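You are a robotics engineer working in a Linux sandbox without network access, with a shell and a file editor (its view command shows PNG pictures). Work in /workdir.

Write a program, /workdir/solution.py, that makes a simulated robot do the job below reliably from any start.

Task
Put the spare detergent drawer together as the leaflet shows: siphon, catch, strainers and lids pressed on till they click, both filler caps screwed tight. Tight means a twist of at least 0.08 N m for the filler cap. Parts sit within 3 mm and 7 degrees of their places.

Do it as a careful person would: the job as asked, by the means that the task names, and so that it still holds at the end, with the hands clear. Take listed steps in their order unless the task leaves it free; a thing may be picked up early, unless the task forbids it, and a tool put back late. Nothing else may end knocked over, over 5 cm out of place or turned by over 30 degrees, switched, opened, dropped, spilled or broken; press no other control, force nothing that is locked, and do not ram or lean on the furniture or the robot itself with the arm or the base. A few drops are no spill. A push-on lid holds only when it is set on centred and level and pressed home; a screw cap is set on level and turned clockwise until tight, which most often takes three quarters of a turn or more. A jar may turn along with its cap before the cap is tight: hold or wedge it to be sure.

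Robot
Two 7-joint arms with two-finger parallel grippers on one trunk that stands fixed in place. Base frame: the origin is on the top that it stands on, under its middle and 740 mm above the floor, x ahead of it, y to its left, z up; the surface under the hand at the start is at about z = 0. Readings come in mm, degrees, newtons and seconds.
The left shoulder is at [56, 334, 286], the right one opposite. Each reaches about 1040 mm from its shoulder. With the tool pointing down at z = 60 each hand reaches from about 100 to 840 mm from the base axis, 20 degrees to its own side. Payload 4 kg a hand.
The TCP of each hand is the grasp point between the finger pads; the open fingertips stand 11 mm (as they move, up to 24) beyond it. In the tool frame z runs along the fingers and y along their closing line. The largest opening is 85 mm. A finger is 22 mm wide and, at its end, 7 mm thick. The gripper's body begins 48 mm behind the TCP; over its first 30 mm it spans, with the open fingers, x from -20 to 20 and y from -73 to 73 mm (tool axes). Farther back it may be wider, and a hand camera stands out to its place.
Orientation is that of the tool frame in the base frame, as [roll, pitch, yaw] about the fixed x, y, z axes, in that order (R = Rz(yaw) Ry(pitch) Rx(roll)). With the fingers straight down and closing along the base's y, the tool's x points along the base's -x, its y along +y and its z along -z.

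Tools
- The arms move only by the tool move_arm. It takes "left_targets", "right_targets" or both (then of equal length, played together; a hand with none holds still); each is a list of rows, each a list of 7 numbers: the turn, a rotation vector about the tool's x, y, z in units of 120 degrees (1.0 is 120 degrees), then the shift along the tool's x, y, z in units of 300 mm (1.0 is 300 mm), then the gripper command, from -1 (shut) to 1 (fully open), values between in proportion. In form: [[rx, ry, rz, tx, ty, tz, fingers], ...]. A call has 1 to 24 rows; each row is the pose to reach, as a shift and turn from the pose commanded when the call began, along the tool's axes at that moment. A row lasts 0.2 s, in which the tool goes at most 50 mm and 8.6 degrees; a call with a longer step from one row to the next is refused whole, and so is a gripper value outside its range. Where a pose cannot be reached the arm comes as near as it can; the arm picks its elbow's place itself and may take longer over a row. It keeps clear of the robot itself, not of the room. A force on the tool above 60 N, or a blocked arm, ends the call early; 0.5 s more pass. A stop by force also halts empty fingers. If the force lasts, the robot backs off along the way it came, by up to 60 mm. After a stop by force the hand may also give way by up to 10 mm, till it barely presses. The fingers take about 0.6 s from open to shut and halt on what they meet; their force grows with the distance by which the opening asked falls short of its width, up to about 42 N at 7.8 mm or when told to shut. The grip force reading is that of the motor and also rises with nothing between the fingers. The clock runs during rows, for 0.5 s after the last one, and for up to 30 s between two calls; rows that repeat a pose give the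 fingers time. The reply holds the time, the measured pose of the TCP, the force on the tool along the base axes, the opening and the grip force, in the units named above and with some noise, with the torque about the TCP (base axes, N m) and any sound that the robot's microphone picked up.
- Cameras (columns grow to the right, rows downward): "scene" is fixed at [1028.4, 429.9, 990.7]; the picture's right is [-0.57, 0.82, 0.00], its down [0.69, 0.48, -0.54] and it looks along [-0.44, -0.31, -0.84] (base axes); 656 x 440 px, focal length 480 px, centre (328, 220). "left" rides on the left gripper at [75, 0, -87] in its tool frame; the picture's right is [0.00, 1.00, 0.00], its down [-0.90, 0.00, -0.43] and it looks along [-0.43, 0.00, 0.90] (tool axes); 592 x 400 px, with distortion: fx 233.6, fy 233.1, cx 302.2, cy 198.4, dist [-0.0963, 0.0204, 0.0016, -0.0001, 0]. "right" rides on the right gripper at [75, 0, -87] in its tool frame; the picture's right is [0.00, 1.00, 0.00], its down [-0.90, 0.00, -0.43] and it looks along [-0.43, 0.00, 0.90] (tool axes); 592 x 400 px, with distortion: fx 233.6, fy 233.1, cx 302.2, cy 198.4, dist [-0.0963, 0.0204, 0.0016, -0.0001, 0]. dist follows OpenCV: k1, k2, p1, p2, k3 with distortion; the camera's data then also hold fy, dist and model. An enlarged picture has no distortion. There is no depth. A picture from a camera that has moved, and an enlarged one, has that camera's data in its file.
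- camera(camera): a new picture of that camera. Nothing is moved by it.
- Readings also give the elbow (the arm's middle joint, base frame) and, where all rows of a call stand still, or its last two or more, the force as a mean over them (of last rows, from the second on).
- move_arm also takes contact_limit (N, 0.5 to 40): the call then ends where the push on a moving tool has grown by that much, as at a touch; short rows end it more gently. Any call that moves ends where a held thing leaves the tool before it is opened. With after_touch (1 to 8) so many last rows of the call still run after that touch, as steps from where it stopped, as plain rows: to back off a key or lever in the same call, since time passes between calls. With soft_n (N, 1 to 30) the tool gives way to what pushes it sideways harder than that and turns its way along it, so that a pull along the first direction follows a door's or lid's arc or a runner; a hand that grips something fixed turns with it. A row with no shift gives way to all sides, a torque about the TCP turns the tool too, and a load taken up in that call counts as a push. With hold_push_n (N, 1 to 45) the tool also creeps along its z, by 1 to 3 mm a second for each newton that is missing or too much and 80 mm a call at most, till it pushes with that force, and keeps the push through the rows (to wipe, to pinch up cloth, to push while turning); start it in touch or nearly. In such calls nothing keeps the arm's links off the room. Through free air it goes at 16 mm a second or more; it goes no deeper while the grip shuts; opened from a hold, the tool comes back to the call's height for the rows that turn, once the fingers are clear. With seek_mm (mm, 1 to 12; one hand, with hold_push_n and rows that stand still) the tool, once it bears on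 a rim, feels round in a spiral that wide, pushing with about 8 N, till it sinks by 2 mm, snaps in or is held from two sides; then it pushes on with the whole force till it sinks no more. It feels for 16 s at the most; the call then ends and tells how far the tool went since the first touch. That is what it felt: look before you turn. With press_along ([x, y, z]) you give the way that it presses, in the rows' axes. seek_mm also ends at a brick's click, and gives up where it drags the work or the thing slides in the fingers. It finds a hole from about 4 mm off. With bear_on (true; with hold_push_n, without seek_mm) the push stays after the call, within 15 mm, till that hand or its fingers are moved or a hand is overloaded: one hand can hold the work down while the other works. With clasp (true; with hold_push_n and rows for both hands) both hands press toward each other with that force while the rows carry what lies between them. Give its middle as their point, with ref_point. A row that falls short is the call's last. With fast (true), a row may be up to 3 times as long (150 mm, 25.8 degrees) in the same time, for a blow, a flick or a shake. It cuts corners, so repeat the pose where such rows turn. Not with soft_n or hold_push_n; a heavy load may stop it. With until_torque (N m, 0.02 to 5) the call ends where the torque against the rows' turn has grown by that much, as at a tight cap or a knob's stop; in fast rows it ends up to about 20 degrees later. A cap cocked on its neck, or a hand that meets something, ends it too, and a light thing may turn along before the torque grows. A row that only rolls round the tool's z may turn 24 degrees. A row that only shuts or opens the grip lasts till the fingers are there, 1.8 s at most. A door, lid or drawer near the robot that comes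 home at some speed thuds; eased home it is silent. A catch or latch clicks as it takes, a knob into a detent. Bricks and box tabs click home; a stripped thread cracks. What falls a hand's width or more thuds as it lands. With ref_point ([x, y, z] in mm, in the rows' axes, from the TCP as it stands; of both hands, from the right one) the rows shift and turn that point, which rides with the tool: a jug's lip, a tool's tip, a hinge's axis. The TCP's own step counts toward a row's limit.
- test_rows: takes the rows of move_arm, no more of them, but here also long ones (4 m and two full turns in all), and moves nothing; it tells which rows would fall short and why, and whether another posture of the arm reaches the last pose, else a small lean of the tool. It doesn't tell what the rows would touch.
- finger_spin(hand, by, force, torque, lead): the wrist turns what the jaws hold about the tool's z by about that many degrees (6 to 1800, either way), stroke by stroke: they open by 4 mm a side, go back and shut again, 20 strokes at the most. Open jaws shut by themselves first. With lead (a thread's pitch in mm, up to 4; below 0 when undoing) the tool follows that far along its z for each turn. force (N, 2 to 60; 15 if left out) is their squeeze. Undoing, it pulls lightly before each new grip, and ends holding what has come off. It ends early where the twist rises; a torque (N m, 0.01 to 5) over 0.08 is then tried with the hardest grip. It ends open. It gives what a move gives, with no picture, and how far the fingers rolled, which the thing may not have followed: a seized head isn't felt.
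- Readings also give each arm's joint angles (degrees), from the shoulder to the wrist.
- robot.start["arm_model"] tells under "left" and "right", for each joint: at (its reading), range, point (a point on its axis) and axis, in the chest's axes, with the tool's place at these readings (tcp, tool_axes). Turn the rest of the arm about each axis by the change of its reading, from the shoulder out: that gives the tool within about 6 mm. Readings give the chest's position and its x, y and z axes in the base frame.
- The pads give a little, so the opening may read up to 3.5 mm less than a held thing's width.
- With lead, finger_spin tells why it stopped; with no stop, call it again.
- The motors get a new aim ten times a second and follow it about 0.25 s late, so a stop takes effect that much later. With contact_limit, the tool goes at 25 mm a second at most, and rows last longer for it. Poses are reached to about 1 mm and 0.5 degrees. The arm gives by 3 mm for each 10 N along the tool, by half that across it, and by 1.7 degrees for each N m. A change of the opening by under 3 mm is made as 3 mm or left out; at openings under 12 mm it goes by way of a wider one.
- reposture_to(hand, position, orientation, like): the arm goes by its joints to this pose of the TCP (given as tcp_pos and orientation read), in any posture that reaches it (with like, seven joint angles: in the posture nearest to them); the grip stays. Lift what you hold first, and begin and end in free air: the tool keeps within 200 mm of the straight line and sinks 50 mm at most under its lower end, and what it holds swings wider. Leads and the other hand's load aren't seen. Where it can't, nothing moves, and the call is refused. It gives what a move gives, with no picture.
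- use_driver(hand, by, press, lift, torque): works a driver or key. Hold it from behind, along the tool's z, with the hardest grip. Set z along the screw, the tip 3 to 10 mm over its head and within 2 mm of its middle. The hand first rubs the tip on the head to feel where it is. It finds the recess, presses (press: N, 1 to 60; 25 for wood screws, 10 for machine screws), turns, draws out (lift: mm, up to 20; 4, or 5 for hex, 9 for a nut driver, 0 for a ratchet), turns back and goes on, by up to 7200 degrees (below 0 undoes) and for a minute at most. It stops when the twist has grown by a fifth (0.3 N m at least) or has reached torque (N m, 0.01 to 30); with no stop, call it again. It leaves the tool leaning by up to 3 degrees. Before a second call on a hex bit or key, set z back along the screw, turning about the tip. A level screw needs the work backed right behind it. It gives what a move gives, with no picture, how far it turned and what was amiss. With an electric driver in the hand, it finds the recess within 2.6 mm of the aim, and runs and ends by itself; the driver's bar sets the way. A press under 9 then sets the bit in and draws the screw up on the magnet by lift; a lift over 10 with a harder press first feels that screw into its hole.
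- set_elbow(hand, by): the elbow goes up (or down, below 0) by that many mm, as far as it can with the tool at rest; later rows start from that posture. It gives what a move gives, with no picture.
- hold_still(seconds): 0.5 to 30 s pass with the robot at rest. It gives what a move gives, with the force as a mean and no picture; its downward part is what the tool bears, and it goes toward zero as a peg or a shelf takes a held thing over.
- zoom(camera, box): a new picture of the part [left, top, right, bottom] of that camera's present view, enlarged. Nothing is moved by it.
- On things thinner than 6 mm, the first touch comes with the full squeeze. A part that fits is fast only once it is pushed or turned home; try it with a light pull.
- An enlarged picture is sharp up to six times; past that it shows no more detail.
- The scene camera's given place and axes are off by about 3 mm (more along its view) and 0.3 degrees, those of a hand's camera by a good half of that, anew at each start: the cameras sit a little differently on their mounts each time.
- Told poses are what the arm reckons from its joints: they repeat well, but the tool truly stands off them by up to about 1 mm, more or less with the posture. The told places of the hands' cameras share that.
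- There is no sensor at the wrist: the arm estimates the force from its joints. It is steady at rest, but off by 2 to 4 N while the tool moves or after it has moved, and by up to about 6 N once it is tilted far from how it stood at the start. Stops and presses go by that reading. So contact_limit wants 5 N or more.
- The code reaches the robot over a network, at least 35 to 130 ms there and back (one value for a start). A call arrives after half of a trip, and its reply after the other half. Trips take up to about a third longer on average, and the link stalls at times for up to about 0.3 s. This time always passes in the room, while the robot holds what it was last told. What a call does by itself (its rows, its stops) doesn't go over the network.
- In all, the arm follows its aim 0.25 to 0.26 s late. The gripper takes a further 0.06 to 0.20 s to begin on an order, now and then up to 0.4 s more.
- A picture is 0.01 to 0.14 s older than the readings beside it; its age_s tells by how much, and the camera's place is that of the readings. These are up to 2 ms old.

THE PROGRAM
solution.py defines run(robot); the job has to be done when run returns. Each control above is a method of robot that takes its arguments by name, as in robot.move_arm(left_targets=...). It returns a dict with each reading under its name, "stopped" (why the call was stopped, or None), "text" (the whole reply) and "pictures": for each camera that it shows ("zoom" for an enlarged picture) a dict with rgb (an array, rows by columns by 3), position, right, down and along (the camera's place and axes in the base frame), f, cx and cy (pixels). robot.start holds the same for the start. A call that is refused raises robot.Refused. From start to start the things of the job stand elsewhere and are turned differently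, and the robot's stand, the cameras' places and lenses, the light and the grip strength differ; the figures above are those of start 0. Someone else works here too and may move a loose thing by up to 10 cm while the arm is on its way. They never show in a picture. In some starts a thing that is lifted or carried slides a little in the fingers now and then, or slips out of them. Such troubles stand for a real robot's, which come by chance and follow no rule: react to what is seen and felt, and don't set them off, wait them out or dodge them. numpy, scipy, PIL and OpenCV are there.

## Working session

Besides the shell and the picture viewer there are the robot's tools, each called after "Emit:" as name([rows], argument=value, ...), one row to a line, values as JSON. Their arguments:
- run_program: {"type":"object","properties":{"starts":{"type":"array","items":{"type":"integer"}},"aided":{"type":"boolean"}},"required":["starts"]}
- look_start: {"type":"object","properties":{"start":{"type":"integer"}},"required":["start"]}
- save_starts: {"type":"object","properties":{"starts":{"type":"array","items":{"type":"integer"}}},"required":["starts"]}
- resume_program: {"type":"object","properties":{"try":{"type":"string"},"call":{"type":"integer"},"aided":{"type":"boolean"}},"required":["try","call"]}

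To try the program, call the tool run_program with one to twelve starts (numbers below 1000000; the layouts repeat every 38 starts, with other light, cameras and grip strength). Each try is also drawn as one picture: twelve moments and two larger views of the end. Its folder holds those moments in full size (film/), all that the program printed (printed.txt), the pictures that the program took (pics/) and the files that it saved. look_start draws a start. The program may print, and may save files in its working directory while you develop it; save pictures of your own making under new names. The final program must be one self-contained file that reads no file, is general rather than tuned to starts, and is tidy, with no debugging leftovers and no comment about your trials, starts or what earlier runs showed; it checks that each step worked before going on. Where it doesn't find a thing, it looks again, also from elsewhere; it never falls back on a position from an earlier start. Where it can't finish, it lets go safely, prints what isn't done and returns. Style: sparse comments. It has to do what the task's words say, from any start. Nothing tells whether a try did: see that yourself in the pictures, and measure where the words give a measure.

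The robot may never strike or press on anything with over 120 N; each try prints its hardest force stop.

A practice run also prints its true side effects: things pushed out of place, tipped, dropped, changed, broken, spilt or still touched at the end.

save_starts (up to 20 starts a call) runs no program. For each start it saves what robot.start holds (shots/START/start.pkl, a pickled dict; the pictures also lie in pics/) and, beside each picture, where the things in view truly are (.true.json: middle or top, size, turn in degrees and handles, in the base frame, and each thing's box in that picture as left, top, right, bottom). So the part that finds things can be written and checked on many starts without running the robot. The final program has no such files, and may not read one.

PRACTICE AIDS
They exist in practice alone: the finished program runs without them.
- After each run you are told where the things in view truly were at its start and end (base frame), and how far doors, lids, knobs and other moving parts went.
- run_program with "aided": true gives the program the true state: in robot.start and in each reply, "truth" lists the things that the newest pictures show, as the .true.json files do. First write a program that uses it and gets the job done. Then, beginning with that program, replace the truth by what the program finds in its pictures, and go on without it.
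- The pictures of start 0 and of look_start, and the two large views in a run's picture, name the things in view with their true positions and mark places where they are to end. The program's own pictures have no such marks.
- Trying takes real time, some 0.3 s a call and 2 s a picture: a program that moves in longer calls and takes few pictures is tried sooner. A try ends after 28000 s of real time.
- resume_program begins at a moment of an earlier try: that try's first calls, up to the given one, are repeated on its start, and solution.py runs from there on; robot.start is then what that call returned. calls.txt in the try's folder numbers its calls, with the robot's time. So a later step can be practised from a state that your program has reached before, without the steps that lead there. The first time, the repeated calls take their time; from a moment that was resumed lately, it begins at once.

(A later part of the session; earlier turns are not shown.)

View /tmp/m.png

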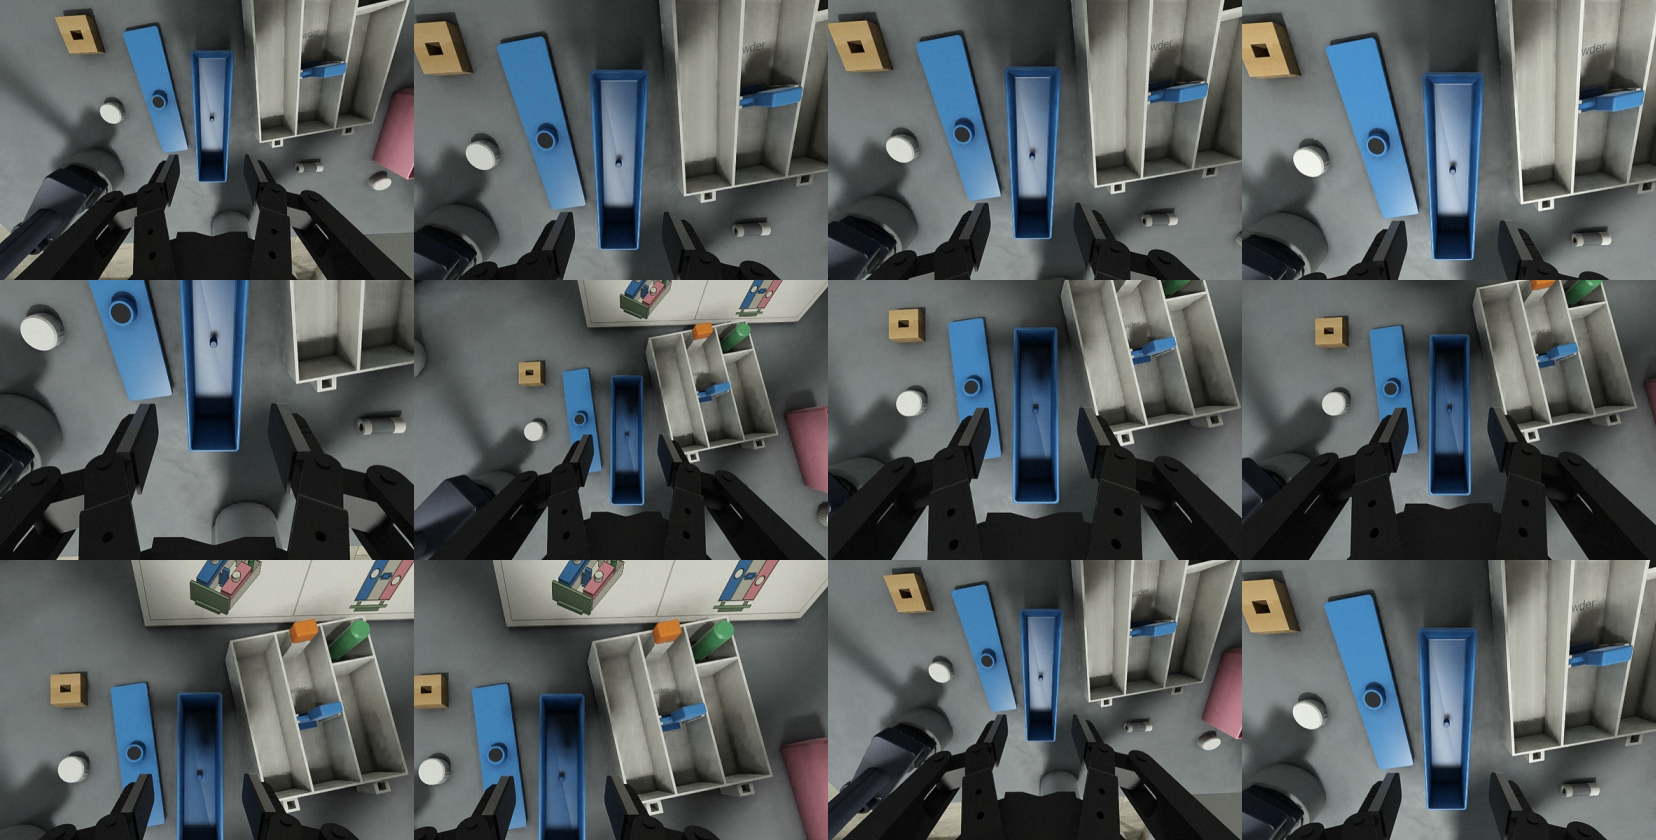

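```bash
cd /workdir && cat > /tmp/a2.py <<'E'
import pickle,glob,numpy as np,sys
sys.path.insert(0,'/workdir')
class U(pickle.Unpickler):
    def find_class(s,m,n):
        try: return super().find_class(m,n)
        except Exception: return type(n,(),{})
seen=set()
for f in sorted(glob.glob('runs/*/state*.pkl')):
    if f.split('/')[1][:3]<'030' or '062_start526' in f: continue
    try: st,s,c=U(open(f,'rb')).load()
    except Exception as e: continue
    for d in st:
        if 'tank' in str(d.get('name')) and 'strainer' not in d['name'] and d.get('local') is not None and d.get('base') is None:
            T=d['local']
            if T[2,2]<-0.9:
                k=(f.split('/')[1],d['name'])
                if k not in seen: print(f,d['name'],d.get('tumbled'),np.round(T[:3,3])); seen.add(k)
E
OPENBLAS_NUM_THREADS=1 python3 /tmp/a2.py; sed -n 110,150p src/b_parts.py
```

```text
runs/036_start147/state0303.pkl detergent tank None [406. -33.  60.]
runs/036_start148/state0265.pkl detergent tank None [314. 276.  60.]
runs/037_start158/state0436.pkl softener tank True [ 139. -534.   60.]
runs/037_start162/state0264.pkl detergent tank True [270. 312.  60.]
runs/037_start164/state0559.pkl detergent tank True [306. 243.  61.]
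runs/037_start164/state0627.pkl softener tank True [219. -23.  60.]
runs/037_start168/state0356.pkl detergent tank True [ 300. -147.  104.]
runs/037_start168/state0600.pkl softener tank True [ 318. -349.   61.]
runs/037_start169/state0344.pkl detergent tank True [343. 436.  60.]
runs/037_start169/state0413.pkl softener tank True [239. 121.  60.]
runs/037_start172/state0309.pkl detergent tank True [167.  30.  59.]
runs/037_start172/state0438.pkl softener tank True [ 368. -284.   60.]
runs/037_start173/state0396.pkl softener tank True [ 276. -208.   60.]
runs/037_start177/state0048.pkl softener tank False [ 423. -436.   60.]
runs/037_start177/state0307.pkl detergent tank True [330.  40.  99.]
runs/037_start178/state0307.pkl detergent tank True [311. 226.  62.]
runs/037_start178/state0400.pkl softener tank True [316.  58. 101.]
runs/039_start179/state0350.pkl detergent tank True [ 58. 140. 102.]
runs/039_start181/state0060.pkl softener tank False [ 168. -159.   60.]
runs/039_start184/state0365.pkl detergent tank True [215. -69.  69.]
runs/039_start188/state0437.pkl softener tank True [209. 254.  71.]
runs/039_start195/state0350.pkl detergent tank True [ 165. -116.   60.]
runs/039_start206/state0070.pkl detergent tank False [350.  55.  60.]
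runs/039_start215/state0441.pkl detergent tank True [327.  16. 124.]
runs/046_start475/state0048.pkl detergent tank False [260. -90.  60.]
runs/049_start13/state0576.pkl softener tank True [282. 152.  60.]
runs/049_start21/state0048.pkl detergent tank False [265. 258.  60.]
runs/049_start29/state0063.pkl softener tank False [ 170. -159.   60.]
runs/049_start29/state0915.pkl detergent tank True [272. 319. 103.]
runs/049_start9/state0046.pkl detergent tank False [295.  53.  60.]
runs/053_start29/state0059.pkl softener tank False [ 171. -160.   60.]
runs/053_start9/state0045.pkl detergent tank False [295.  53.  60.]
runs/054_start23/state1410.pkl detergent tank False [ 161. -140.   60.]
runs/055_start505/state0052.pkl detergent tank False [222. -77.  60.]
runs/055_start510/state0067.pkl detergent tank False [353.  48.  60.]
runs/055_start515/state0050.pkl detergent tank False [270. 259.  60.]
runs/057_start20/state0056.pkl detergent tank False [127.   9.  60.]
runs/062_start523/state0073.pkl softener tank False [ 167. -159.   60.]

class Kind:
    """A sort of thing: shape, colour, symmetry about z, ways to lie (the usual one first) and grasps.

    A thing that is open at one end has a mouth: points on its rim, and as many inside it.
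    """

    def __init__(self, shape, tint, turns=1, downs=(-Z,), zones=(), coloured=None, mouth=None, waist=None,
                 is_vessel=False):
        self.shape, self.tint, self.turns, self.coloured = shape, tint, turns, coloured or shape
        self.mouth = mouth and np.stack(mouth, 1)
        self.flip = twisted(np.eye(4), np.r_[0, 0, 0, np.pi * Y], waist * Z if waist else shape.middle)
        self.symmetries = np.array([pose(turn(Z, 360 * k / turns)) for k in range(turns)])
        self.rests = [pose(aligned(unit(np.array(down, float)), -Z)) for down in downs]
        for rest in self.rests:
            rest[:2, 3] = -apply(rest, shape.middle)[:2]
            rest[2, 3] = max(solid.radius - apply(rest, solid.points)[:, 2].min() for solid in shape.solids)
        self.zones, self.is_vessel, self.is_small = zones, is_vessel, shape.reach < 60

    def grasps(self):
        return Grasps(row for zone in self.zones for row in holds(self.shape, *zone))


AWKWARD = 7.0  # the cost of a grasp that is only for getting a part out of a tight spot


def peg(x, y, top, tip, at=(0, 0)):
    return Solid(np.vstack([oblong(x, y, top, at), oblong(x, y, tip + 2, at), oblong(x - 2.4, y - 2.4, tip, at)]))


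@functools.cache
def tray_fittings():
    """What tells one end of the tray from the other."""
    solids = [block((29, 83), (44.5, 47.5), (1, 45)), block(24, (80, 99), (1, 45)),
              lathe([(10, 1), (10, 36.5), (7, 38)], (56.25, 72.25))]
    solids += [block((46 * s, 64 * s), (-116, -99), (0, 40)) for s in (1, -1)]
    holes = [oblong(12.8, 8.8, 45, (0, 89))] + [oblong(9.1, 9.1, 40, (55 * s, -108.1)) for s in (1, -1)]
    return Shape(solids, [(hole, Z) for hole in holes])
```

```bash
cd /workdir && cat > /tmp/a3.py <<'E'
exec(open('/workdir/dev/replay.py').read())
fit=_fit
L='''037_start158/state0436 softener
037_start162/state0264 detergent
037_start164/state0559 detergent
037_start164/state0627 softener
037_start168/state0600 softener
037_start169/state0344 detergent
037_start169/state0413 softener
037_start172/state0309 detergent
037_start172/state0438 softener
037_start173/state0396 softener
037_start178/state0307 detergent
039_start195/state0350 detergent
049_start13/state0576 softener
054_start23/state1410 detergent
062_start526/state0242 detergent
062_start526/state0249 detergent'''
class U(pickle.Unpickler):
    def find_class(s,m,n):
        try: return super().find_class(m,n)
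        except Exception: return type(n,(),{})
leaf,tray,blk,parts=the_things()
def vals(kind,T,view,inner):
    T=T if T[2,2]>0 else T@kind.flip
    m=kind.mouth.copy(); m[:,1,0]=np.sign(m[:,1,0])*inner
    pairs=apply(T,m); pairs=pairs[view.sees(pairs[:,0],[])&view.sees(pairs[:,1],[])&(unit(view.eye-pairs[:,1])@T[:3,2]>0.45)]
    if len(pairs)<12: return None
    lv=np.log(view.colours(view.project(pairs),1).sum(-1)+20); d=lv[:,0]-lv[:,1]
    return np.median(d),np.median(np.abs(d))
ims=[]
for line in L.split('\n'):
    f,nm=line.split(); R='runs/'+f.split('/')[0]; n=int(f[-4:])
    st,s,c=U(open('runs/'+f+'.pkl','rb')).load()
    d=next(d for d in st if d.get('name')==nm+' tank'); T=d['local']
    kind=next(p.kind for p in parts if p.name==nm+' tank')
    try: zs=[k for k in sorted(picmap(R)) if k>n][:12]
    except Exception as e: print(f,e); continue
    best=[]
    for z in zs:
        p=pic(R,z); v=View(p)
        if np.linalg.norm(v.eye-T[:3,3])>400 or not v.inside(v.project(T[None,:3,3]),60).all(): continue
        v.blockers=[(finger_shape(60),v.told@inverse(CAMERA))]
        F=fit(kind.shape,T,[v],spread((3,3,.2),(.2,.2,2)),kind.tint,[])
        if F.score<.6: continue
        r=vals(kind,F.T,v,14)
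        if r: best.append((z,r,vals(kind,F.T,v,19.5),v))
    for z,r,r2,v in best[1:2]+best[-1:]:
        im=np.clip(v.rgb,0,255).astype(np.uint8)[:,:,::-1].copy(); im=cv2.resize(im,(592,400))
        cv2.putText(im,f'{f[:12]} {r[0]:.2f} {r[1]:.2f} | {r2[0]:.2f} {r2[1]:.2f}',(5,30),0,.85,(0,255,255),2); ims.append(im)
    print(f,*[f'{r[0]:.2f}/{r[1]:.2f}' for z,r,r2,v in best])
sheet(ims,6,.5)
E
OPENBLAS_NUM_THREADS=1 python3 /tmp/a3.py
```

```text
037_start158/state0436 0.50/0.50 0.47/0.47 0.51/0.51 0.43/0.43 0.88/0.88
037_start162/state0264 1.22/1.22 1.35/1.35 1.36/1.36 1.33/1.33 1.37/1.37 1.39/1.39 1.46/1.46 1.36/1.36 1.40/1.40 1.42/1.42
037_start164/state0559 0.91/0.91 0.92/0.92 0.94/0.94 0.95/0.95 1.00/1.00 0.93/0.93 0.99/0.99 0.94/0.94 0.92/0.92 0.92/0.92 0.93/0.93 0.94/0.94
037_start164/state0627 1.34/1.34 1.47/1.47 1.44/1.44 1.48/1.48 1.53/1.53 1.41/1.41 1.59/1.59 1.67/1.67 1.63/1.63 1.62/1.62 1.64/1.64
037_start168/state0600 1.15/1.15 1.23/1.23 1.23/1.23 1.14/1.14 1.23/1.23 1.33/1.33 1.18/1.18 1.20/1.20 1.20/1.20 1.14/1.14 1.16/1.16 1.18/1.18
037_start169/state0344 1.33/1.33 1.55/1.55 1.51/1.51 1.38/1.38 1.52/1.52 1.38/1.38 1.38/1.38 1.40/1.40 1.37/1.37 1.44/1.44 1.49/1.49 1.59/1.59
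037_start169/state0413 1.43/1.43 1.43/1.43 1.39/1.39 1.48/1.48 1.48/1.48 1.41/1.41 1.43/1.43 1.42/1.42 1.25/1.25 1.34/1.34 1.32/1.32 1.37/1.37
037_start172/state0309 1.43/1.43 1.53/1.53 1.54/1.54 1.51/1.51 1.51/1.51 1.43/1.43 1.52/1.52 1.57/1.57 0.42/0.42 1.43/1.43 1.41/1.41 1.39/1.39
037_start172/state0438
037_start173/state0396 1.10/1.10 1.07/1.07 1.12/1.12 1.22/1.22 1.07/1.07 1.06/1.06 1.02/1.02 1.05/1.05 1.11/1.11 1.05/1.05 1.22/1.22 1.24/1.24
037_start178/state0307 1.22/1.22 1.48/1.48 1.54/1.54 1.60/1.60 1.24/1.24 1.23/1.23 1.70/1.70 1.53/1.53 1.53/1.53 1.23/1.23 1.22/1.22 1.22/1.22
039_start195/state0350 -0.01/0.08 0.00/0.06 0.00/0.06 -0.00/0.07 0.00/0.06
049_start13/state0576 -0.03/0.05 -0.00/0.03 -0.01/0.03 -0.01/0.03 -0.04/0.05 -0.01/0.02 -0.05/0.06 -0.03/0.05 -0.02/0.03 -0.04/0.05 -0.04/0.05 -0.04/0.05
054_start23/state1410 0.01/0.03 0.01/0.03 0.03/0.04 0.02/0.03 0.01/0.05
062_start526/state0242 -0.01/0.19 0.03/0.14 0.01/0.17 0.02/0.16 0.06/0.14 0.53/0.53 0.34/0.34 0.40/0.40 0.34/0.34 0.26/0.26 -0.03/0.20 0.06/0.15
062_start526/state0249 0.53/0.53 0.34/0.34 0.40/0.40 0.34/0.34 0.26/0.26 -0.03/0.20 0.06/0.15 0.03/0.16 0.06/0.14 0.09/0.14 0.47/0.47 0.37/0.37
```

View /tmp/m.png

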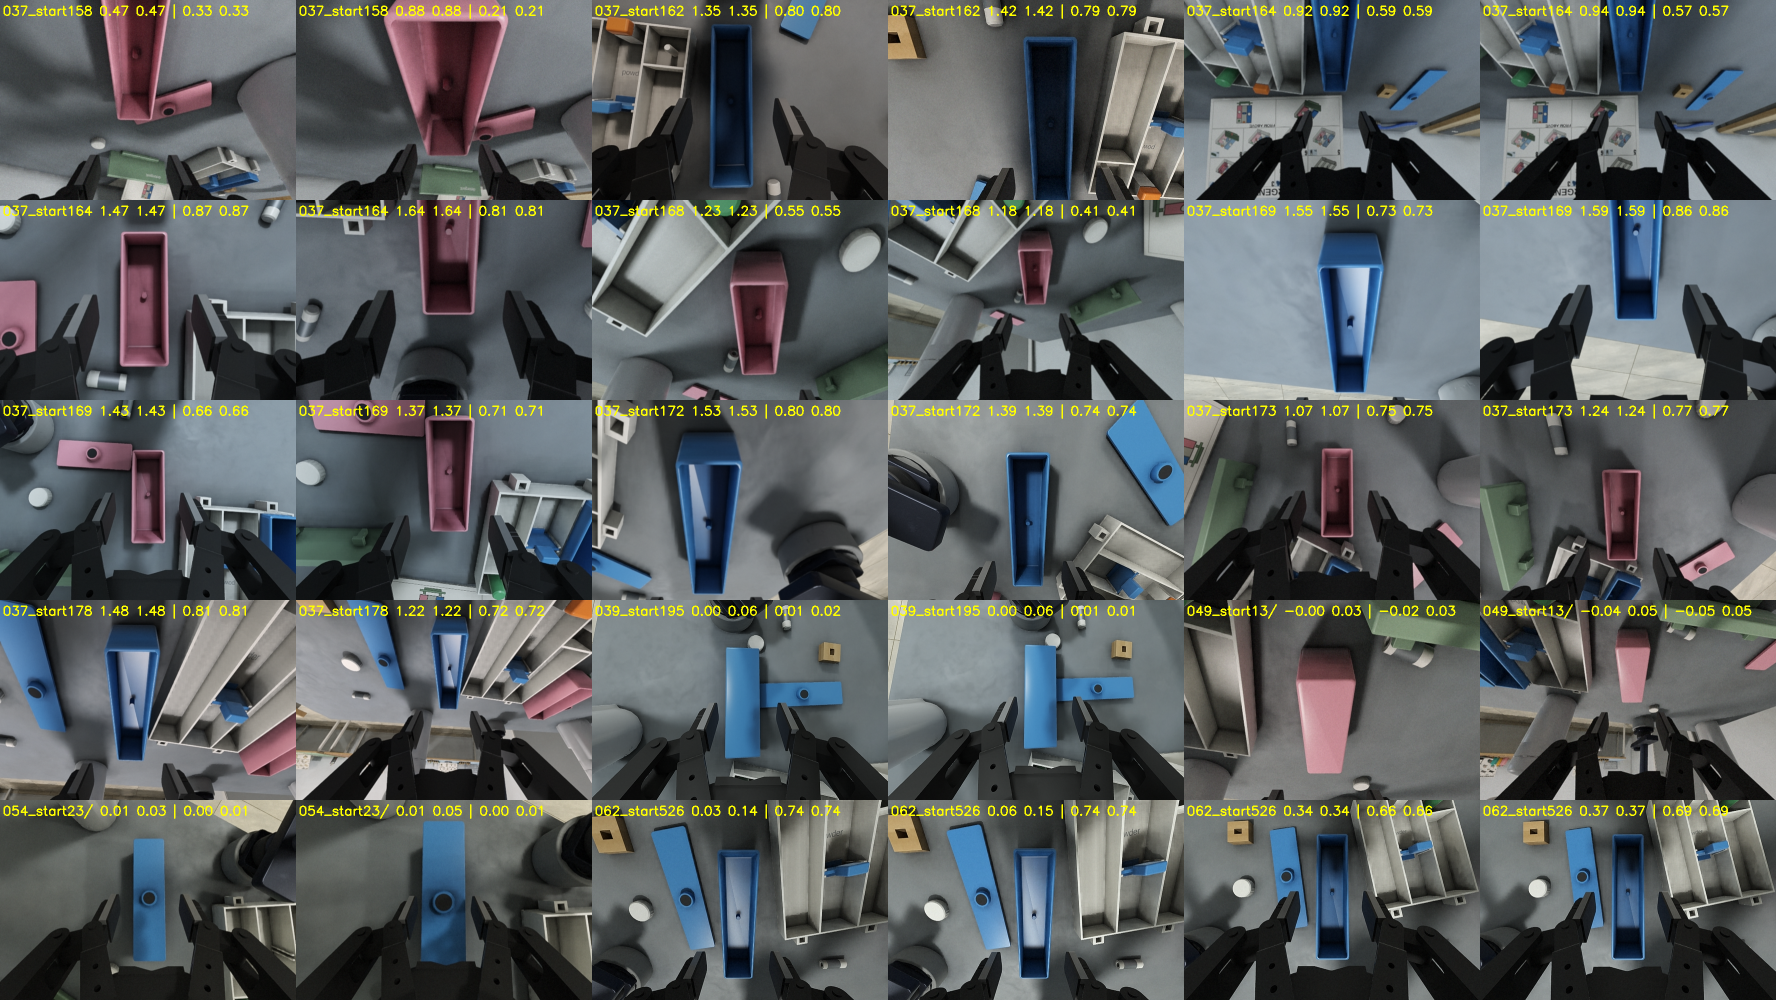

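```bash
cd /workdir && python3 - <<'E'
s=open('/tmp/a3.py').read()
a=s.index("L='''"); b=s.index("class U")
s=s[:a]+"""L='''055_start505/state0052 detergent
055_start510/state0067 detergent
055_start515/state0050 detergent
057_start20/state0056 detergent
062_start523/state0073 softener
053_start9/state0045 detergent
046_start475/state0048 detergent'''
"""+s[b:]
s=s.replace("if k>n][:12]","if k<=n]").replace(">400",">900").replace("F.score<.6","F.score<.55").replace("best[1:2]+best[-1:]","sorted(best,key=lambda b:b[1][0])[:2]")
s=s.replace("""f'{r[0]:.2f}/{r[1]:.2f}' for""","""f'{r[0]:.2f}/{r2[0]:.2f}' for""").replace("sheet(ims,6,.5)","sheet(ims,5,.6)")
open('/tmp/a4.py','w').write(s)
E
OPENBLAS_NUM_THREADS=1 python3 /tmp/a4.py
```

```text
055_start505/state0052
055_start510/state0067 -0.18/-0.07 -0.16/-0.02 -0.18/-0.10 -0.03/-0.02
055_start515/state0050
057_start20/state0056
062_start523/state0073
053_start9/state0045 1.03/0.37 1.00/0.34 1.03/0.37 1.32/0.80
046_start475/state0048 -0.12/-0.05
```

View /tmp/m.png

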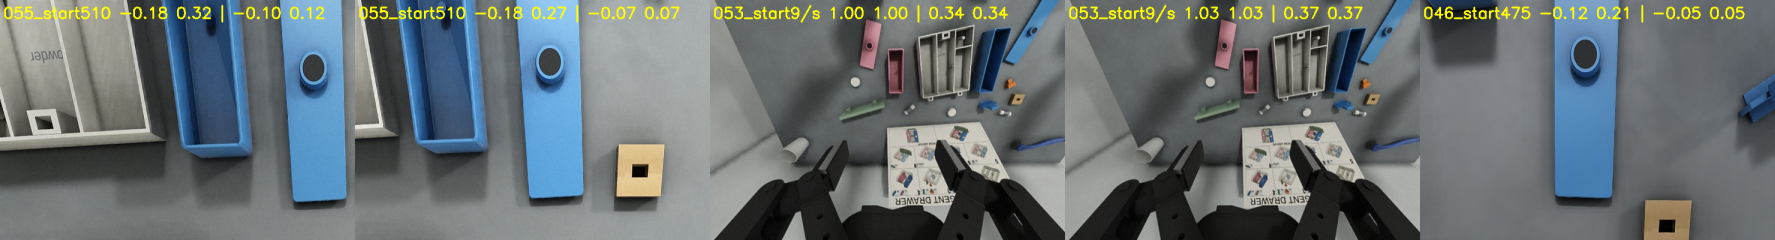

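```bash
cd /workdir && cat > /tmp/a5.py <<'E'
import pickle,glob,numpy as np,sys,collections
class U(pickle.Unpickler):
    def find_class(s,m,n):
        try: return super().find_class(m,n)
        except Exception: return type(n,(),{})
seen=collections.Counter(); lay=set()
for f in sorted(glob.glob('runs/*/state*.pkl')):
    r=f.split('/')[1]
    if r[:3]<'044': continue
    try: st,s,c=U(open(f,'rb')).load()
    except Exception as e: continue
    lay.add(int(r.split('start')[1].split('_')[0])%38)
    for d in st:
        if d.get('name') and d.get('local') is not None and d.get('base') is None and d.get('tumbled') is False:
            if d['local'][2,2]<-0.7: seen[r,d['name']]+=1
print(len(lay)); [print(k,v) for k,v in seen.items()]
E
OPENBLAS_NUM_THREADS=1 python3 /tmp/a5.py; grep -n "LIKELY\b.*=" src/*.py | head
```

```text
37
('046_start475', 'detergent tank') 10
('049_start21', 'detergent tank') 28
('049_start29', 'softener tank') 1
('049_start9', 'detergent tank') 45
('053_start29', 'softener tank') 1
('053_start9', 'detergent tank') 33
('053_start9', 'strainer of the softener tank') 1
('054_start23', 'detergent tank') 1
('055_start505', 'detergent tank') 10
('055_start510', 'detergent tank') 10
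('055_start513', 'softener lid') 1
('055_start515', 'detergent tank') 14
('056_start536', 'detergent lid') 1
('057_start20', 'detergent tank') 9
('062_start523', 'softener tank') 12
('062_start526', 'detergent tank') 20
src/b_parts.py:249:LIKELY, SURE = 0.2, 0.4  # the worth of a sighting that counts, and of those that settle where a thing is
```

```bash
cd /workdir && diff -r src /tmp/src_062 && echo same; cat dev/sub.py; grep -n "for x in (23.2" src/b_parts.py; grep -n "def identify" -A8 src/h_sight.py
```

```text
same
def sub(p,*pairs):
    s=open(p).read()
    for a,b in zip(pairs[::2],pairs[1::2]):
        assert a in s,(p,a); s=s.replace(a,b)
    open(p,'w').write(s)
def between(p,a,b,new):
    s=open(p).read(); i=s.index(a); j=s.index(b,i) if b else len(s); open(p,'w').write(s[:i]+new+s[j:])
205:    mouth = [[(s * x, y, 60) for s in (1, -1) for y in np.linspace(-0.45, 0.45, 20) * length] for x in (23.2, 14)]
115:    def identify(self, thing, views, start, doubt=1.3, **options):
116-        """Measure a thing that lies near a pose, and rate the result by edges and colour."""
117-        found = self.locate(thing, views, start, doubt, **options)
118-        if self.is_reversed(thing, found, views):
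119-            found = self.locate(thing, views, found.T @ thing.kind.flip, 0.6, **options)
120-            found.score *= 0.5 if self.is_reversed(thing, found, views) else 1
121-        return self.rated(thing, found, views)
122-
123-    def vessel_round(self, thing, T):
```

```bash
cd /workdir && python3 - <<'E'
exec(open('dev/sub.py').read())
sub('src/b_parts.py',"""    mouth = [[(s * x, y, 60) for s in (1, -1) for y in np.linspace(-0.45, 0.45, 20) * length] for x in (23.2, 14)]
""","""    along = np.linspace(-0.45, 0.45, 20) * length
    mouth = [[(s * x, y, 60) for s in (1, -1) for y in along] for x in (23.2, 14, 19.5)]
""","points on its rim, and as many inside it.","points on its rim, and one or more rows of points inside it.")
sub('src/g_search.py',"np.median(levels[:, 0] - levels[:, 1])","np.median(levels[:, 0] - levels[:, 1:].min(1))")
sub('src/h_sight.py',"""            found = self.locate(thing, views, found.T @ thing.kind.flip, 0.6, **options)
            found.score *=""","""            if thing.tumbled or found.T[2, 2] < 0.7:
                found = self.locate(thing, views, found.T @ thing.kind.flip, 0.6, **options)
            found.score *=""")
E
cat > /tmp/a6.py <<'E'
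s=open('/tmp/a3.py').read()
s=s.replace("r=vals(kind,F.T,v,14)","r=vals(kind,F.T,v,14); r=r and (r[0],hollowness(kind,F.T if F.T[2,2]>0 else F.T@kind.flip,v,[],.45))")
exec(s)
E
python3 dev/build.py dev/spy.py dev/e9.py; OPENBLAS_NUM_THREADS=1 python3 /tmp/a6.py | cut -c1-150
```

```text
037_start158/state0436 0.50/0.56 0.47/0.57 0.51/0.60 0.43/0.47 0.88/0.90
037_start162/state0264 1.22/1.22 1.35/1.35 1.36/1.36 1.33/1.33 1.37/1.37 1.39/1.39 1.46/1.46 1.36/1.36 1.40/1.40 1.42/1.42
037_start164/state0559 0.91/0.91 0.92/0.92 0.94/0.94 0.95/1.01 1.00/1.04 0.93/0.93 0.99/1.01 0.94/0.94 0.92/0.92 0.92/0.92 0.93/0.93 0.94/0.94
037_start164/state0627 1.34/1.34 1.47/1.47 1.44/1.44 1.48/1.48 1.53/1.53 1.41/1.41 1.59/1.59 1.67/1.67 1.63/1.63 1.62/1.62 1.64/1.64
037_start168/state0600 1.15/1.15 1.23/1.23 1.23/1.23 1.14/1.14 1.23/1.23 1.33/1.33 1.18/1.18 1.20/1.20 1.20/1.20 1.14/1.14 1.16/1.16 1.18/1.18
037_start169/state0344 1.33/1.33 1.55/1.55 1.51/1.51 1.38/1.38 1.52/1.52 1.38/1.38 1.38/1.38 1.40/1.40 1.37/1.37 1.44/1.44 1.49/1.49 1.59/1.59
037_start169/state0413 1.43/1.43 1.43/1.43 1.39/1.39 1.48/1.48 1.48/1.48 1.41/1.41 1.43/1.43 1.42/1.42 1.25/1.25 1.34/1.34 1.32/1.32 1.37/1.40
037_start172/state0309 1.43/1.43 1.53/1.53 1.54/1.54 1.51/1.51 1.51/1.54 1.43/1.43 1.52/1.52 1.57/1.57 0.42/0.42 1.43/1.43 1.41/1.43 1.39/1.39
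037_start172/state0438
037_start173/state0396 1.10/1.10 1.07/1.09 1.12/1.14 1.22/1.25 1.07/1.07 1.06/1.07 1.02/1.02 1.05/1.06 1.11/1.12 1.05/1.05 1.22/1.22 1.24/1.24
037_start178/state0307 1.22/1.22 1.48/1.48 1.54/1.54 1.60/1.60 1.24/1.24 1.23/1.23 1.70/1.70 1.53/1.53 1.53/1.53 1.23/1.23 1.22/1.22 1.22/1.22
039_start195/state0350 -0.01/-0.00 0.00/0.02 0.00/0.01 -0.00/0.02 0.00/0.01
049_start13/state0576 -0.03/-0.03 -0.00/-0.00 -0.01/-0.01 -0.01/-0.01 -0.04/-0.04 -0.01/-0.01 -0.05/-0.04 -0.03/-0.03 -0.02/-0.02 -0.04/-0.04 -0.04/-0
054_start23/state1410 0.01/0.01 0.01/0.01 0.03/0.03 0.02/0.02 0.01/0.01
062_start526/state0242 -0.01/0.69 0.03/0.74 0.01/0.73 0.02/0.73 0.06/0.83 0.53/0.67 0.34/0.77 0.40/0.70 0.34/0.79 0.26/0.72 -0.03/0.67 0.06/0.74
062_start526/state0249 0.53/0.67 0.34/0.77 0.40/0.71 0.34/0.79 0.26/0.72 -0.03/0.67 0.06/0.74 0.03/0.75 0.06/0.73 0.09/0.84 0.47/0.70 0.37/0.72
```

```bash
cd /workdir && for s in 529 521 524 547; do echo == $s; grep -B14 -A3 -E "sticks|did not arrive" runs/062_start$s/log.txt | grep -v "fit[0-9]* check_load" | cut -c1-170 | head -48; done
```

```text
== 529
 859.7   #624 cont=6 off [-0.4  0.2 23.7] F [ 0.7 -2.   1.7] M [0.04, 0.05, -0.1] o 12.0
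 862.2   #626 cont=6 off [ 1.   0.6 23.4] F [-0.9 -2.5 -0.1] M [-0.01, -0.16, -0.18] o 12.0
 864.6   #628 cont=6 off [-2.   1.4 24.2] F [ 1.6 -0.7  0.3] M [0.12, 0.07, -0.1] o 12.0
 867.3   #630 cont=6 off [-0.3 -0.9 24.1] F [ 0.7 -2.  -0.9] M [0.31, 0.07, 0.01] o 12.0
 869.8   #632 cont=6 off [-2.  -0.  24.3] F [ 1.1 -2.  -2. ] M [0.26, 0.08, -0.13] o 12.0
 872.4   #634 cont=6 off [-0.5  1.3 24. ] F [-1.9 -2.2 -0.6] M [0.28, -0.16, -0.2] o 12.0
 874.8   #636 cont=6 off [ 1.5 -0.3 24.1] F [-3.8  1.5 -2.4] M [-0.2, -0.29, -0.01] o 12.0
 877.4   #638 cont=6 off [-1.8 -0.4 24. ] F [-0.5  1.2 -0.7] M [-0.22, -0.09, -0.11] o 12.0
 879.9   #640 cont=6 off [ 0.6 -1.2 23.7] F [-1.6 -0.2 -1. ] M [0.06, -0.16, -0.19] o 12.0
 882.3   #642 cont=6 off [ 1.2 -0.  23.9] F [-0.2 -1.9 -2. ] M [0.43, 0.15, -0.12] o 12.0
 885.0   #644 cont=6 off [ 3.4  0.3 17.5] F [-1.6 -0.9  0.6] M [0.11, -0.11, 0.13] o 12.0
 886.2   #645 cont=8 off [ 3.5  0.1 16.9] F [-1.1 -0.3  0. ] M [0.01, -0.09, 0.17] o 12.0
 888.2   #646 hold=12 off [ 3.8 -0.4 16.2] F [-3.3  2.  10. ] M [0.24, -0.22, 0.34] o 12.0
 889.8   #647 hold=1 off [ 3.8 -0.6 16.5] F [-1.1 -0.1 -1.5] M [-0.03, -0.16, 0.29] o 12.0
 889.8   TROUBLE the drawer front sticks on its way in
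 889.8 #647 recover drawer front
 892.5 #649 insert drawer front
--
 905.6   #664 cont=18 off [ 2.7 -0.3 29.5] F [ 1.7 -0.9  8.6] M [0.4, 0.37, -0.08] o 12.0
 906.7   #665 cont=18 off [ 0.7 -1.  24.2] F [ 2.7 -1.5 10. ] M [0.25, 0.33, -0.09] o 12.0
 908.4   #666 cont=6 off [ 1.1 -1.3 23.1] F [-0.3  2.3  2.6] M [-0.24, 0.2, -0.02] o 12.0
 911.2   #668 cont=6 off [ 0.3 -0.3 23.3] F [-0.3 -0.1  0.8] M [-0.03, 0.04, -0.04] o 12.0
 913.7   #670 cont=6 off [-0.7  0.1 23.8] F [-1.5 -0.1  0.4] M [0.01, -0.02, -0.12] o 12.0
 916.2   #672 cont=6 off [ 0.7  0.9 23.5] F [-2.2 -2.7 -0.9] M [0.17, -0.1, -0.19] o 12.0
 918.7   #674 cont=6 off [-0.9  0.3 23.6] F [-0.2 -2.2 -2. ] M [0.55, -0.05, 0.0] o 12.0
 921.3   #676 cont=6 off [-1.4 -1.1 23.8] F [-1.  -1.6 -0.6] M [0.41, -0.16, -0.16] o 12.0
 923.9   #678 cont=6 off [ 0.9  0.4 23.4] F [-2.  -0.4  0.1] M [0.06, -0.36, -0.05] o 12.0
 926.4   #680 cont=6 off [-1.9  0.  23.8] F [-0.7  0.   0.6] M [0.2, -0.13, -0.13] o 12.0
 929.1   #682 cont=6 off [ 2.   0.2 16.6] F [-2.3 -0.3 -1.2] M [-0.04, -0.23, 0.03] o 12.0
 930.3   #683 cont=8 off [ 2.1  0.  16.2] F [-2.7  0.4 -1.1] M [0.05, -0.43, 0.07] o 12.0
 932.4   #684 hold=12 off [ 2.3 -0.  15.7] F [-4.8  4.1 10.6] M [0.31, -0.53, 0.1] o 12.0
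 934.0   #685 hold=1 off [ 2.3 -0.3 15.9] F [-2.9  0.4 -0.9] M [0.03, -0.53, 0.08] o 12.0
 934.0   TROUBLE the drawer front sticks on its way in
 934.0 #685 recover drawer front
 936.6 #687 set_down drawer front cost 16 left
 946.7   #690 cont=18 off [-175.4   43.5   23.6] F [-2.   0.6 -1.7] M [-0.02, -0.25, -0.05] o 12.0
== 521
  68.8 #86 make_way right
  75.9   fit10 check_drawer s=0.28 n=1.88 d=[-0.4 -0.3 0. ] r=[-0.  0.  0.1]
  75.9   fit11 check_drawer s=0.61 n=1.90 d=[-0.8 2.5 -0.3] r=[-0.  0.  0.2]
  79.8   #93 cont=18 off [ 0.  -0.5 50.8] F [-0.1  0.4 -0.2] M [-0.09, 0.11, 0.16] o 24.0
  79.8   fit14 check_drawer s=0.57 n=1.86 d=[-0.1 -0.2 -0.1] r=[-0. 0. 0.]
  81.5   #97 cont=18 off [-0.3 -0.2 43.5] F [-1.8  0.3 -0.2] M [0.01, -0.23, 0.17] o 24.0
  83.2   #98 cont=6 off [ 0.2 -0.5 37.2] F [-0.5  0.5 -0.1] M [0.0, -0.13, 0.19] o 24.0
  85.3   #99 cont=8 off [ 0.1 -0.3 19.3] F [-0.7  0.  -2.2] M [-0.02, 0.08, 0.07] o 24.0
  87.3   #100 hold=12 off [ 0.5  0.5 13.5] F [ 0.1  1.4 10. ] M [-0.14, 0.24, 0.22] o 24.0
  88.9   #101 hold=1 off [ 0.2  0.2 13.3] F [ 0.1 -0.4 -0.5] M [-0.11, 0.19, 0.2] o 24.0
  88.9   TROUBLE the powder flap sticks on its way in
  88.9 #101 recover powder flap
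  91.5 #103 insert powder flap
== 524
  67.6   fit10 check_drawer s=0.68 n=2.20 d=[-1.1 -0.2 -0.1] r=[0.  0. -0.1]
  71.3   #81 cont=18 off [-0.6 -0.  51. ] F [-1.   1.8  0.7] M [-0.13, 0.0, -0.11] o 11.9
  71.3   fit13 check_drawer s=0.69 n=2.09 d=[0.1 -0.1 -0.2] r=[0. 0. -0.]
  72.8   #85 cont=18 off [-0.3 -0.1 43. ] F [-0.4  1.7  0.5] M [-0.2, 0.01, -0.09] o 11.9
  74.6   #86 cont=6 off [-0.3 -0.2 37.1] F [-0.9  1.1  0. ] M [-0.18, -0.15, 0.05] o 11.9
  77.2   #87 cont=8 off [-0.3 -0.2  0.5] F [ 0.  -0.7  5.6] M [0.09, 0.31, 0.01] o 11.9
  80.3   fit14 check_drawer s=0.65 n=2.63 d=[-0.3 -0. -0.2] r=[-0. -0. 0.]
  80.3   fit15 insert powder flap s=0.75 n=0.61 d=[-0.3 0.2 -1.1] r=[-0.2 0.2 0. ]
  80.3 #92 take release catch cost 15 left
  80.3 #92 make_way right
  88.9    scan left release cat:+0.81 d=[ 1. -0. -0.] a=0
  94.7    fit16 low s=0.77 w=0.77 d=[-0.   0.1 -0. ]
  97.1   TROUBLE the left hand did not arrive: stopped in row 1 (left hand): the force on the tool changed by as much as was asked; the commanded pose now lies on the row
  97.1 #105 recover release catch
  98.3 #106 take release catch cost 16 right
  98.3 #106 make_way left
== 547
 799.2 #584 make_way right
 810.9    scan left drawer fron:+0.72 d=[-1.1 -0.9  0. ] a=0
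 816.7    fit184 low s=0.72 w=0.68 d=[ 0.1 -0.3  0. ]
 822.2 #601 insert drawer front
 828.5   fit189 check_drawer s=0.68 n=1.83 d=[0.6 -0.6 -0.2] r=[0. -0.1 0.3]
 832.8   #608 cont=18 off [-0.2  1.1 54.1] F [0.3 2.2 0.3] M [-0.11, -0.31, 0.3] o 12.0
 832.8   fit192 check_drawer s=0.68 n=1.63 d=[0.1 0.3 0.5] r=[-0.1 -0.  0.1]
 835.8   #612 cont=18 off [ 0.6  0.3 38.4] F [0.3 1.7 1.8] M [0.07, -0.28, 0.25] o 12.0
 835.8   TROUBLE the left hand did not arrive: stopped in row 5 (left hand): the force on the tool changed by as much as was asked; the commanded pose now lies on the row
 835.8 #612 recover drawer front
 838.4 #614 insert drawer front
```

```bash
cd /workdir && cp -r src /tmp/src_063 && awk '$1>805 && $1<862' runs/062_start529/log.txt | cut -c1-170; echo ...; awk '$1>889 && $1<907' runs/062_start529/log.txt | cut -c1-170; echo ...; awk '$1>936' runs/062_start529/log.txt | cut -c1-170;  sed -n 228,246p src/b_parts.py
```

```text
 805.5    fit179 low s=0.78 w=0.78 d=[ 0.2  0.  -0. ]
 811.0   fit180 check_load drawer front s=0.72 n=0.44 d=[0.1 -0. -0.1] r=[-0.1 -0.1 0.4]
 811.0   fit181 check_load drawer front s=0.73 n=0.44 d=[-0.2 0.1 -0.3] r=[-0.1 -0.  0.4]
 811.0 #592 hand_over drawer front
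 816.4   fit182 check_load drawer front s=0.58 n=0.44 d=[-0.3 0.1 -0.2] r=[-0.3 0.1 -0. ]
 816.4   fit183 check_load drawer front s=0.62 n=0.44 d=[-0.1 0.9 -3. ] r=[-0.5 -1.3 -0.4]
 823.6   fit184 hand_over drawer front s=0.66 n=0.67 d=[-0.4 1. -0.8] r=[-0.1 0. -0.4]
 826.1   fit185 hand_over drawer front s=0.62 n=0.57 d=[0. -0.1 0.2] r=[0.1 -0.1 -0.1]
 832.4   fit186 check_load drawer front s=0.53 n=0.48 d=[0.7 -0.7 0.6] r=[-0.1 -0.1 0.6]
 832.4   fit187 check_load drawer front s=0.49 n=0.47 d=[0.7 0.1 -1.8] r=[0.2 3.3 1.8]
 832.4 #606 insert drawer front
 832.4 #606 make_way right
 843.8   fit188 check_load drawer front s=0.57 n=0.48 d=[-1.1 0.8 0.3] r=[-0.2 -0.1 0.6]
 843.8   fit189 check_load drawer front s=0.53 n=0.47 d=[-0.5 0.4 1. ] r=[-0.4 -0.1 0.7]
 843.8   fit190 check_drawer s=0.66 n=2.55 d=[-3. -0.  0.2] r=[0.  0. -0.4]
 848.7   #614 cont=18 off [-0.3  0.3 50.9] F [-1.2 -1.1 -1.5] M [0.26, -0.05, -0.11] o 12.0
 848.7   fit191 check_load drawer front s=0.52 n=0.49 d=[-1.  0.7 0.3] r=[-0.2 0.2 0.6]
 848.7   fit192 check_load drawer front s=0.52 n=0.46 d=[-0.6 0.4 0.9] r=[-0.4 0.1 0.7]
 848.7   fit193 check_drawer s=0.64 n=2.04 d=[-0.1 -0.2 0. ] r=[0.1 -0. -0. ]
 851.7   #618 cont=18 off [ 2.  -0.3 29.2] F [ 1.7 -2.6  8.2] M [0.58, 0.35, -0.21] o 12.0
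 852.7   #619 cont=18 off [ 0.1 -0.5 25.3] F [ 2.7 -1.5 10.4] M [0.41, 0.53, -0.37] o 12.0
 854.6   #620 cont=6 off [ 0.8 -0.5 23.4] F [0.1 0.3 0.4] M [-0.01, 0.1, -0.01] o 12.0
 857.2   #622 cont=6 off [ 0.  -0.5 23.6] F [ 0.  -0.1  2.4] M [0.01, -0.08, -0.06] o 12.0
 859.7   #624 cont=6 off [-0.4  0.2 23.7] F [ 0.7 -2.   1.7] M [0.04, 0.05, -0.1] o 12.0
...
 889.8   #647 hold=1 off [ 3.8 -0.6 16.5] F [-1.1 -0.1 -1.5] M [-0.03, -0.16, 0.29] o 12.0
 889.8   TROUBLE the drawer front sticks on its way in
 889.8 #647 recover drawer front
 892.5 #649 insert drawer front
 893.3   fit194 check_load drawer front s=0.40 n=0.48 d=[1.5 0.1 -0.4] r=[0.4 1.4 0.8]
 893.3   fit195 check_load drawer front s=0.46 n=0.41 d=[-1.5 0.7 9.2] r=[2.7 10.2 0.9]
 893.3   fit196 check_load drawer front s=0.59 n=0.40 d=[-3.3 1.5 7.4] r=[3.7 11.  0.9]
 893.3   fit197 check_drawer s=0.49 n=2.70 d=[-1.  2.4 -0.1] r=[0.1 0. -0.2]
 893.3   fit198 check_drawer s=0.69 n=2.70 d=[-3.7 3.2 0.1] r=[0. -0. -0.2]
 896.2 #654 insert drawer front
 898.1   fit199 check_load drawer front s=0.63 n=0.41 d=[-0.1 0.3 0. ] r=[-0.2 -0.1 -0.2]
 898.1   fit200 check_load drawer front s=0.64 n=0.41 d=[-0.  0.3 0.2] r=[-0.2 -0.1 -0.3]
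 898.1   fit201 check_drawer s=0.72 n=2.48 d=[0.3 -0.2 -0. ] r=[0. -0.1 -0. ]
 902.6   #660 cont=18 off [ 0.2  0.1 54. ] F [-1.   0.1  0.1] M [-0.06, -0.08, 0.01] o 12.0
 902.6   fit202 check_load drawer front s=0.60 n=0.41 d=[-0.1 0.3 0. ] r=[-0.2 -0.1 -0.2]
 902.6   fit203 check_load drawer front s=0.62 n=0.41 d=[0. 0.3 0.2] r=[-0.3 -0.1 -0.4]
 902.6   fit204 check_drawer s=0.71 n=1.96 d=[-0.2 -0.1 -0. ] r=[0. -0. -0.]
 905.6   #664 cont=18 off [ 2.7 -0.3 29.5] F [ 1.7 -0.9  8.6] M [0.4, 0.37, -0.08] o 12.0
 906.7   #665 cont=18 off [ 0.7 -1.  24.2] F [ 2.7 -1.5 10. ] M [0.25, 0.33, -0.09] o 12.0
...
 936.6 #687 set_down drawer front cost 16 left
 946.7   #690 cont=18 off [-175.4   43.5   23.6] F [-2.   0.6 -1.7] M [-0.02, -0.25, -0.05] o 12.0
 948.9   #691 cont=6 off [-175.3   42.6    7.7] F [-0.4  0.2  1.9] M [-0.14, 0.18, -0.06] o 12.0
 951.1 #693 take drawer front cost 4 left
 954.0    scan left drawer fron:+0.71 d=[-0.  -5.9 -0. ] a=3
 959.5    fit205 low s=0.72 w=0.67 d=[ 0.  0. -0.]
 964.9   fit206 check_load drawer front s=0.66 n=0.45 d=[-0.1 -0.2 -0. ] r=[0.2 -0.3 -0.1]
 964.9   fit207 check_load drawer front s=0.67 n=0.45 d=[-0.1 -0. -0.5] r=[0.2 -0.2 -0.1]
 964.9 #707 insert drawer front
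 969.8   fit208 check_load drawer front s=0.74 n=0.45 d=[0.3 0. -0. ] r=[0.2 0.3 -0.1]
 969.8   fit209 check_load drawer front s=0.73 n=0.45 d=[0.1 0. -0.6] r=[0.1 0.2 -0.1]
 969.8   fit210 check_drawer s=0.47 n=2.59 d=[-0.7 1.3 0.1] r=[-0.  0. -0.5]
 969.8   fit211 check_drawer s=0.71 n=2.57 d=[-3.6 2.2 -0.1] r=[0.  0. -0.5]
 974.8   #713 cont=18 off [-0.3  0.1 53.5] F [-0.7 -1.1 -1.8] M [0.22, 0.05, 0.07] o 12.0
 974.8   fit212 check_load drawer front s=0.73 n=0.45 d=[0.3 -0. -0. ] r=[0.2 0.2 0. ]
 974.8   fit213 check_load drawer front s=0.72 n=0.45 d=[0.2 -0. -0.3] r=[0.1 0.2 0. ]
 974.8   fit214 check_drawer s=0.71 n=2.25 d=[-0.2 0.1 -0.1] r=[0.  0.1 -0. ]
 978.0   #717 cont=18 off [ 0.3  0.4 22.7] F [ 0.6 -1.3 -2.3] M [0.2, 0.25, 0.05] o 12.0
 979.8   #718 cont=6 off [ 0.6 -0.7 16.4] F [ 0.1 -2.  -0.1] M [0.19, 0.05, 0.02] o 12.0
 981.4   #719 cont=8 off [ 0.3 -0.5  0.6] F [-1.4 -1.7  3. ] M [0.19, -0.15, -0.26] o 12.0
 984.1   fit215 check_drawer s=0.67 n=3.21 d=[0. 0.2 0. ] r=[0.  0. -0.1]
 984.1   fit216 insert drawer front s=0.61 n=0.71 d=[-0.3 -0.  0. ] r=[1.9 -0.6 -0. ]
 984.1 #724 withdraw
 986.3 cpu 100.471409613

def front_kind():
    solids = [block(180, (-12, 0), (0, 74), 2), block(112, (-26, -9), (0, 12), 2)]
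    for x in (55, -55):
        solids += [block((x - 8, x + 8), (-2, 14), (39, 46), 0.8), peg(8, 8, 41, 18.3, (x, 9.3))]
    edges = (120, (-10, -2), (0, 74))
    return Kind(Shape(solids), pale_green, 1, (-Z, (0, -62, 14), (0, 22, -1)), [
        ((130, (-12, 0), (20, 72)), Y, Z, (48,), (0, -30, 30)),
        (edges, Z, Y, (-11, -7), (0, -28, 28), 2, 30), (edges, Z, -Y, (-4,), (0, -28, 28), 2, 30)])


def leaflet_kind():
    lean = turn(X, 63.1)
    panel = Solid(block(420, 297, 2).points @ lean.T + (0, -29.3, 133), axes=lean)
    prop = Solid([(x, y, z) for x in (-205, 205) for y, z in ((-94, 0), (96, 0), (-26, 130))], axes=lean)
    return Kind(Shape([panel, prop], step=8), paper, coloured=Shape([panel], step=8))


def block_kind():
```

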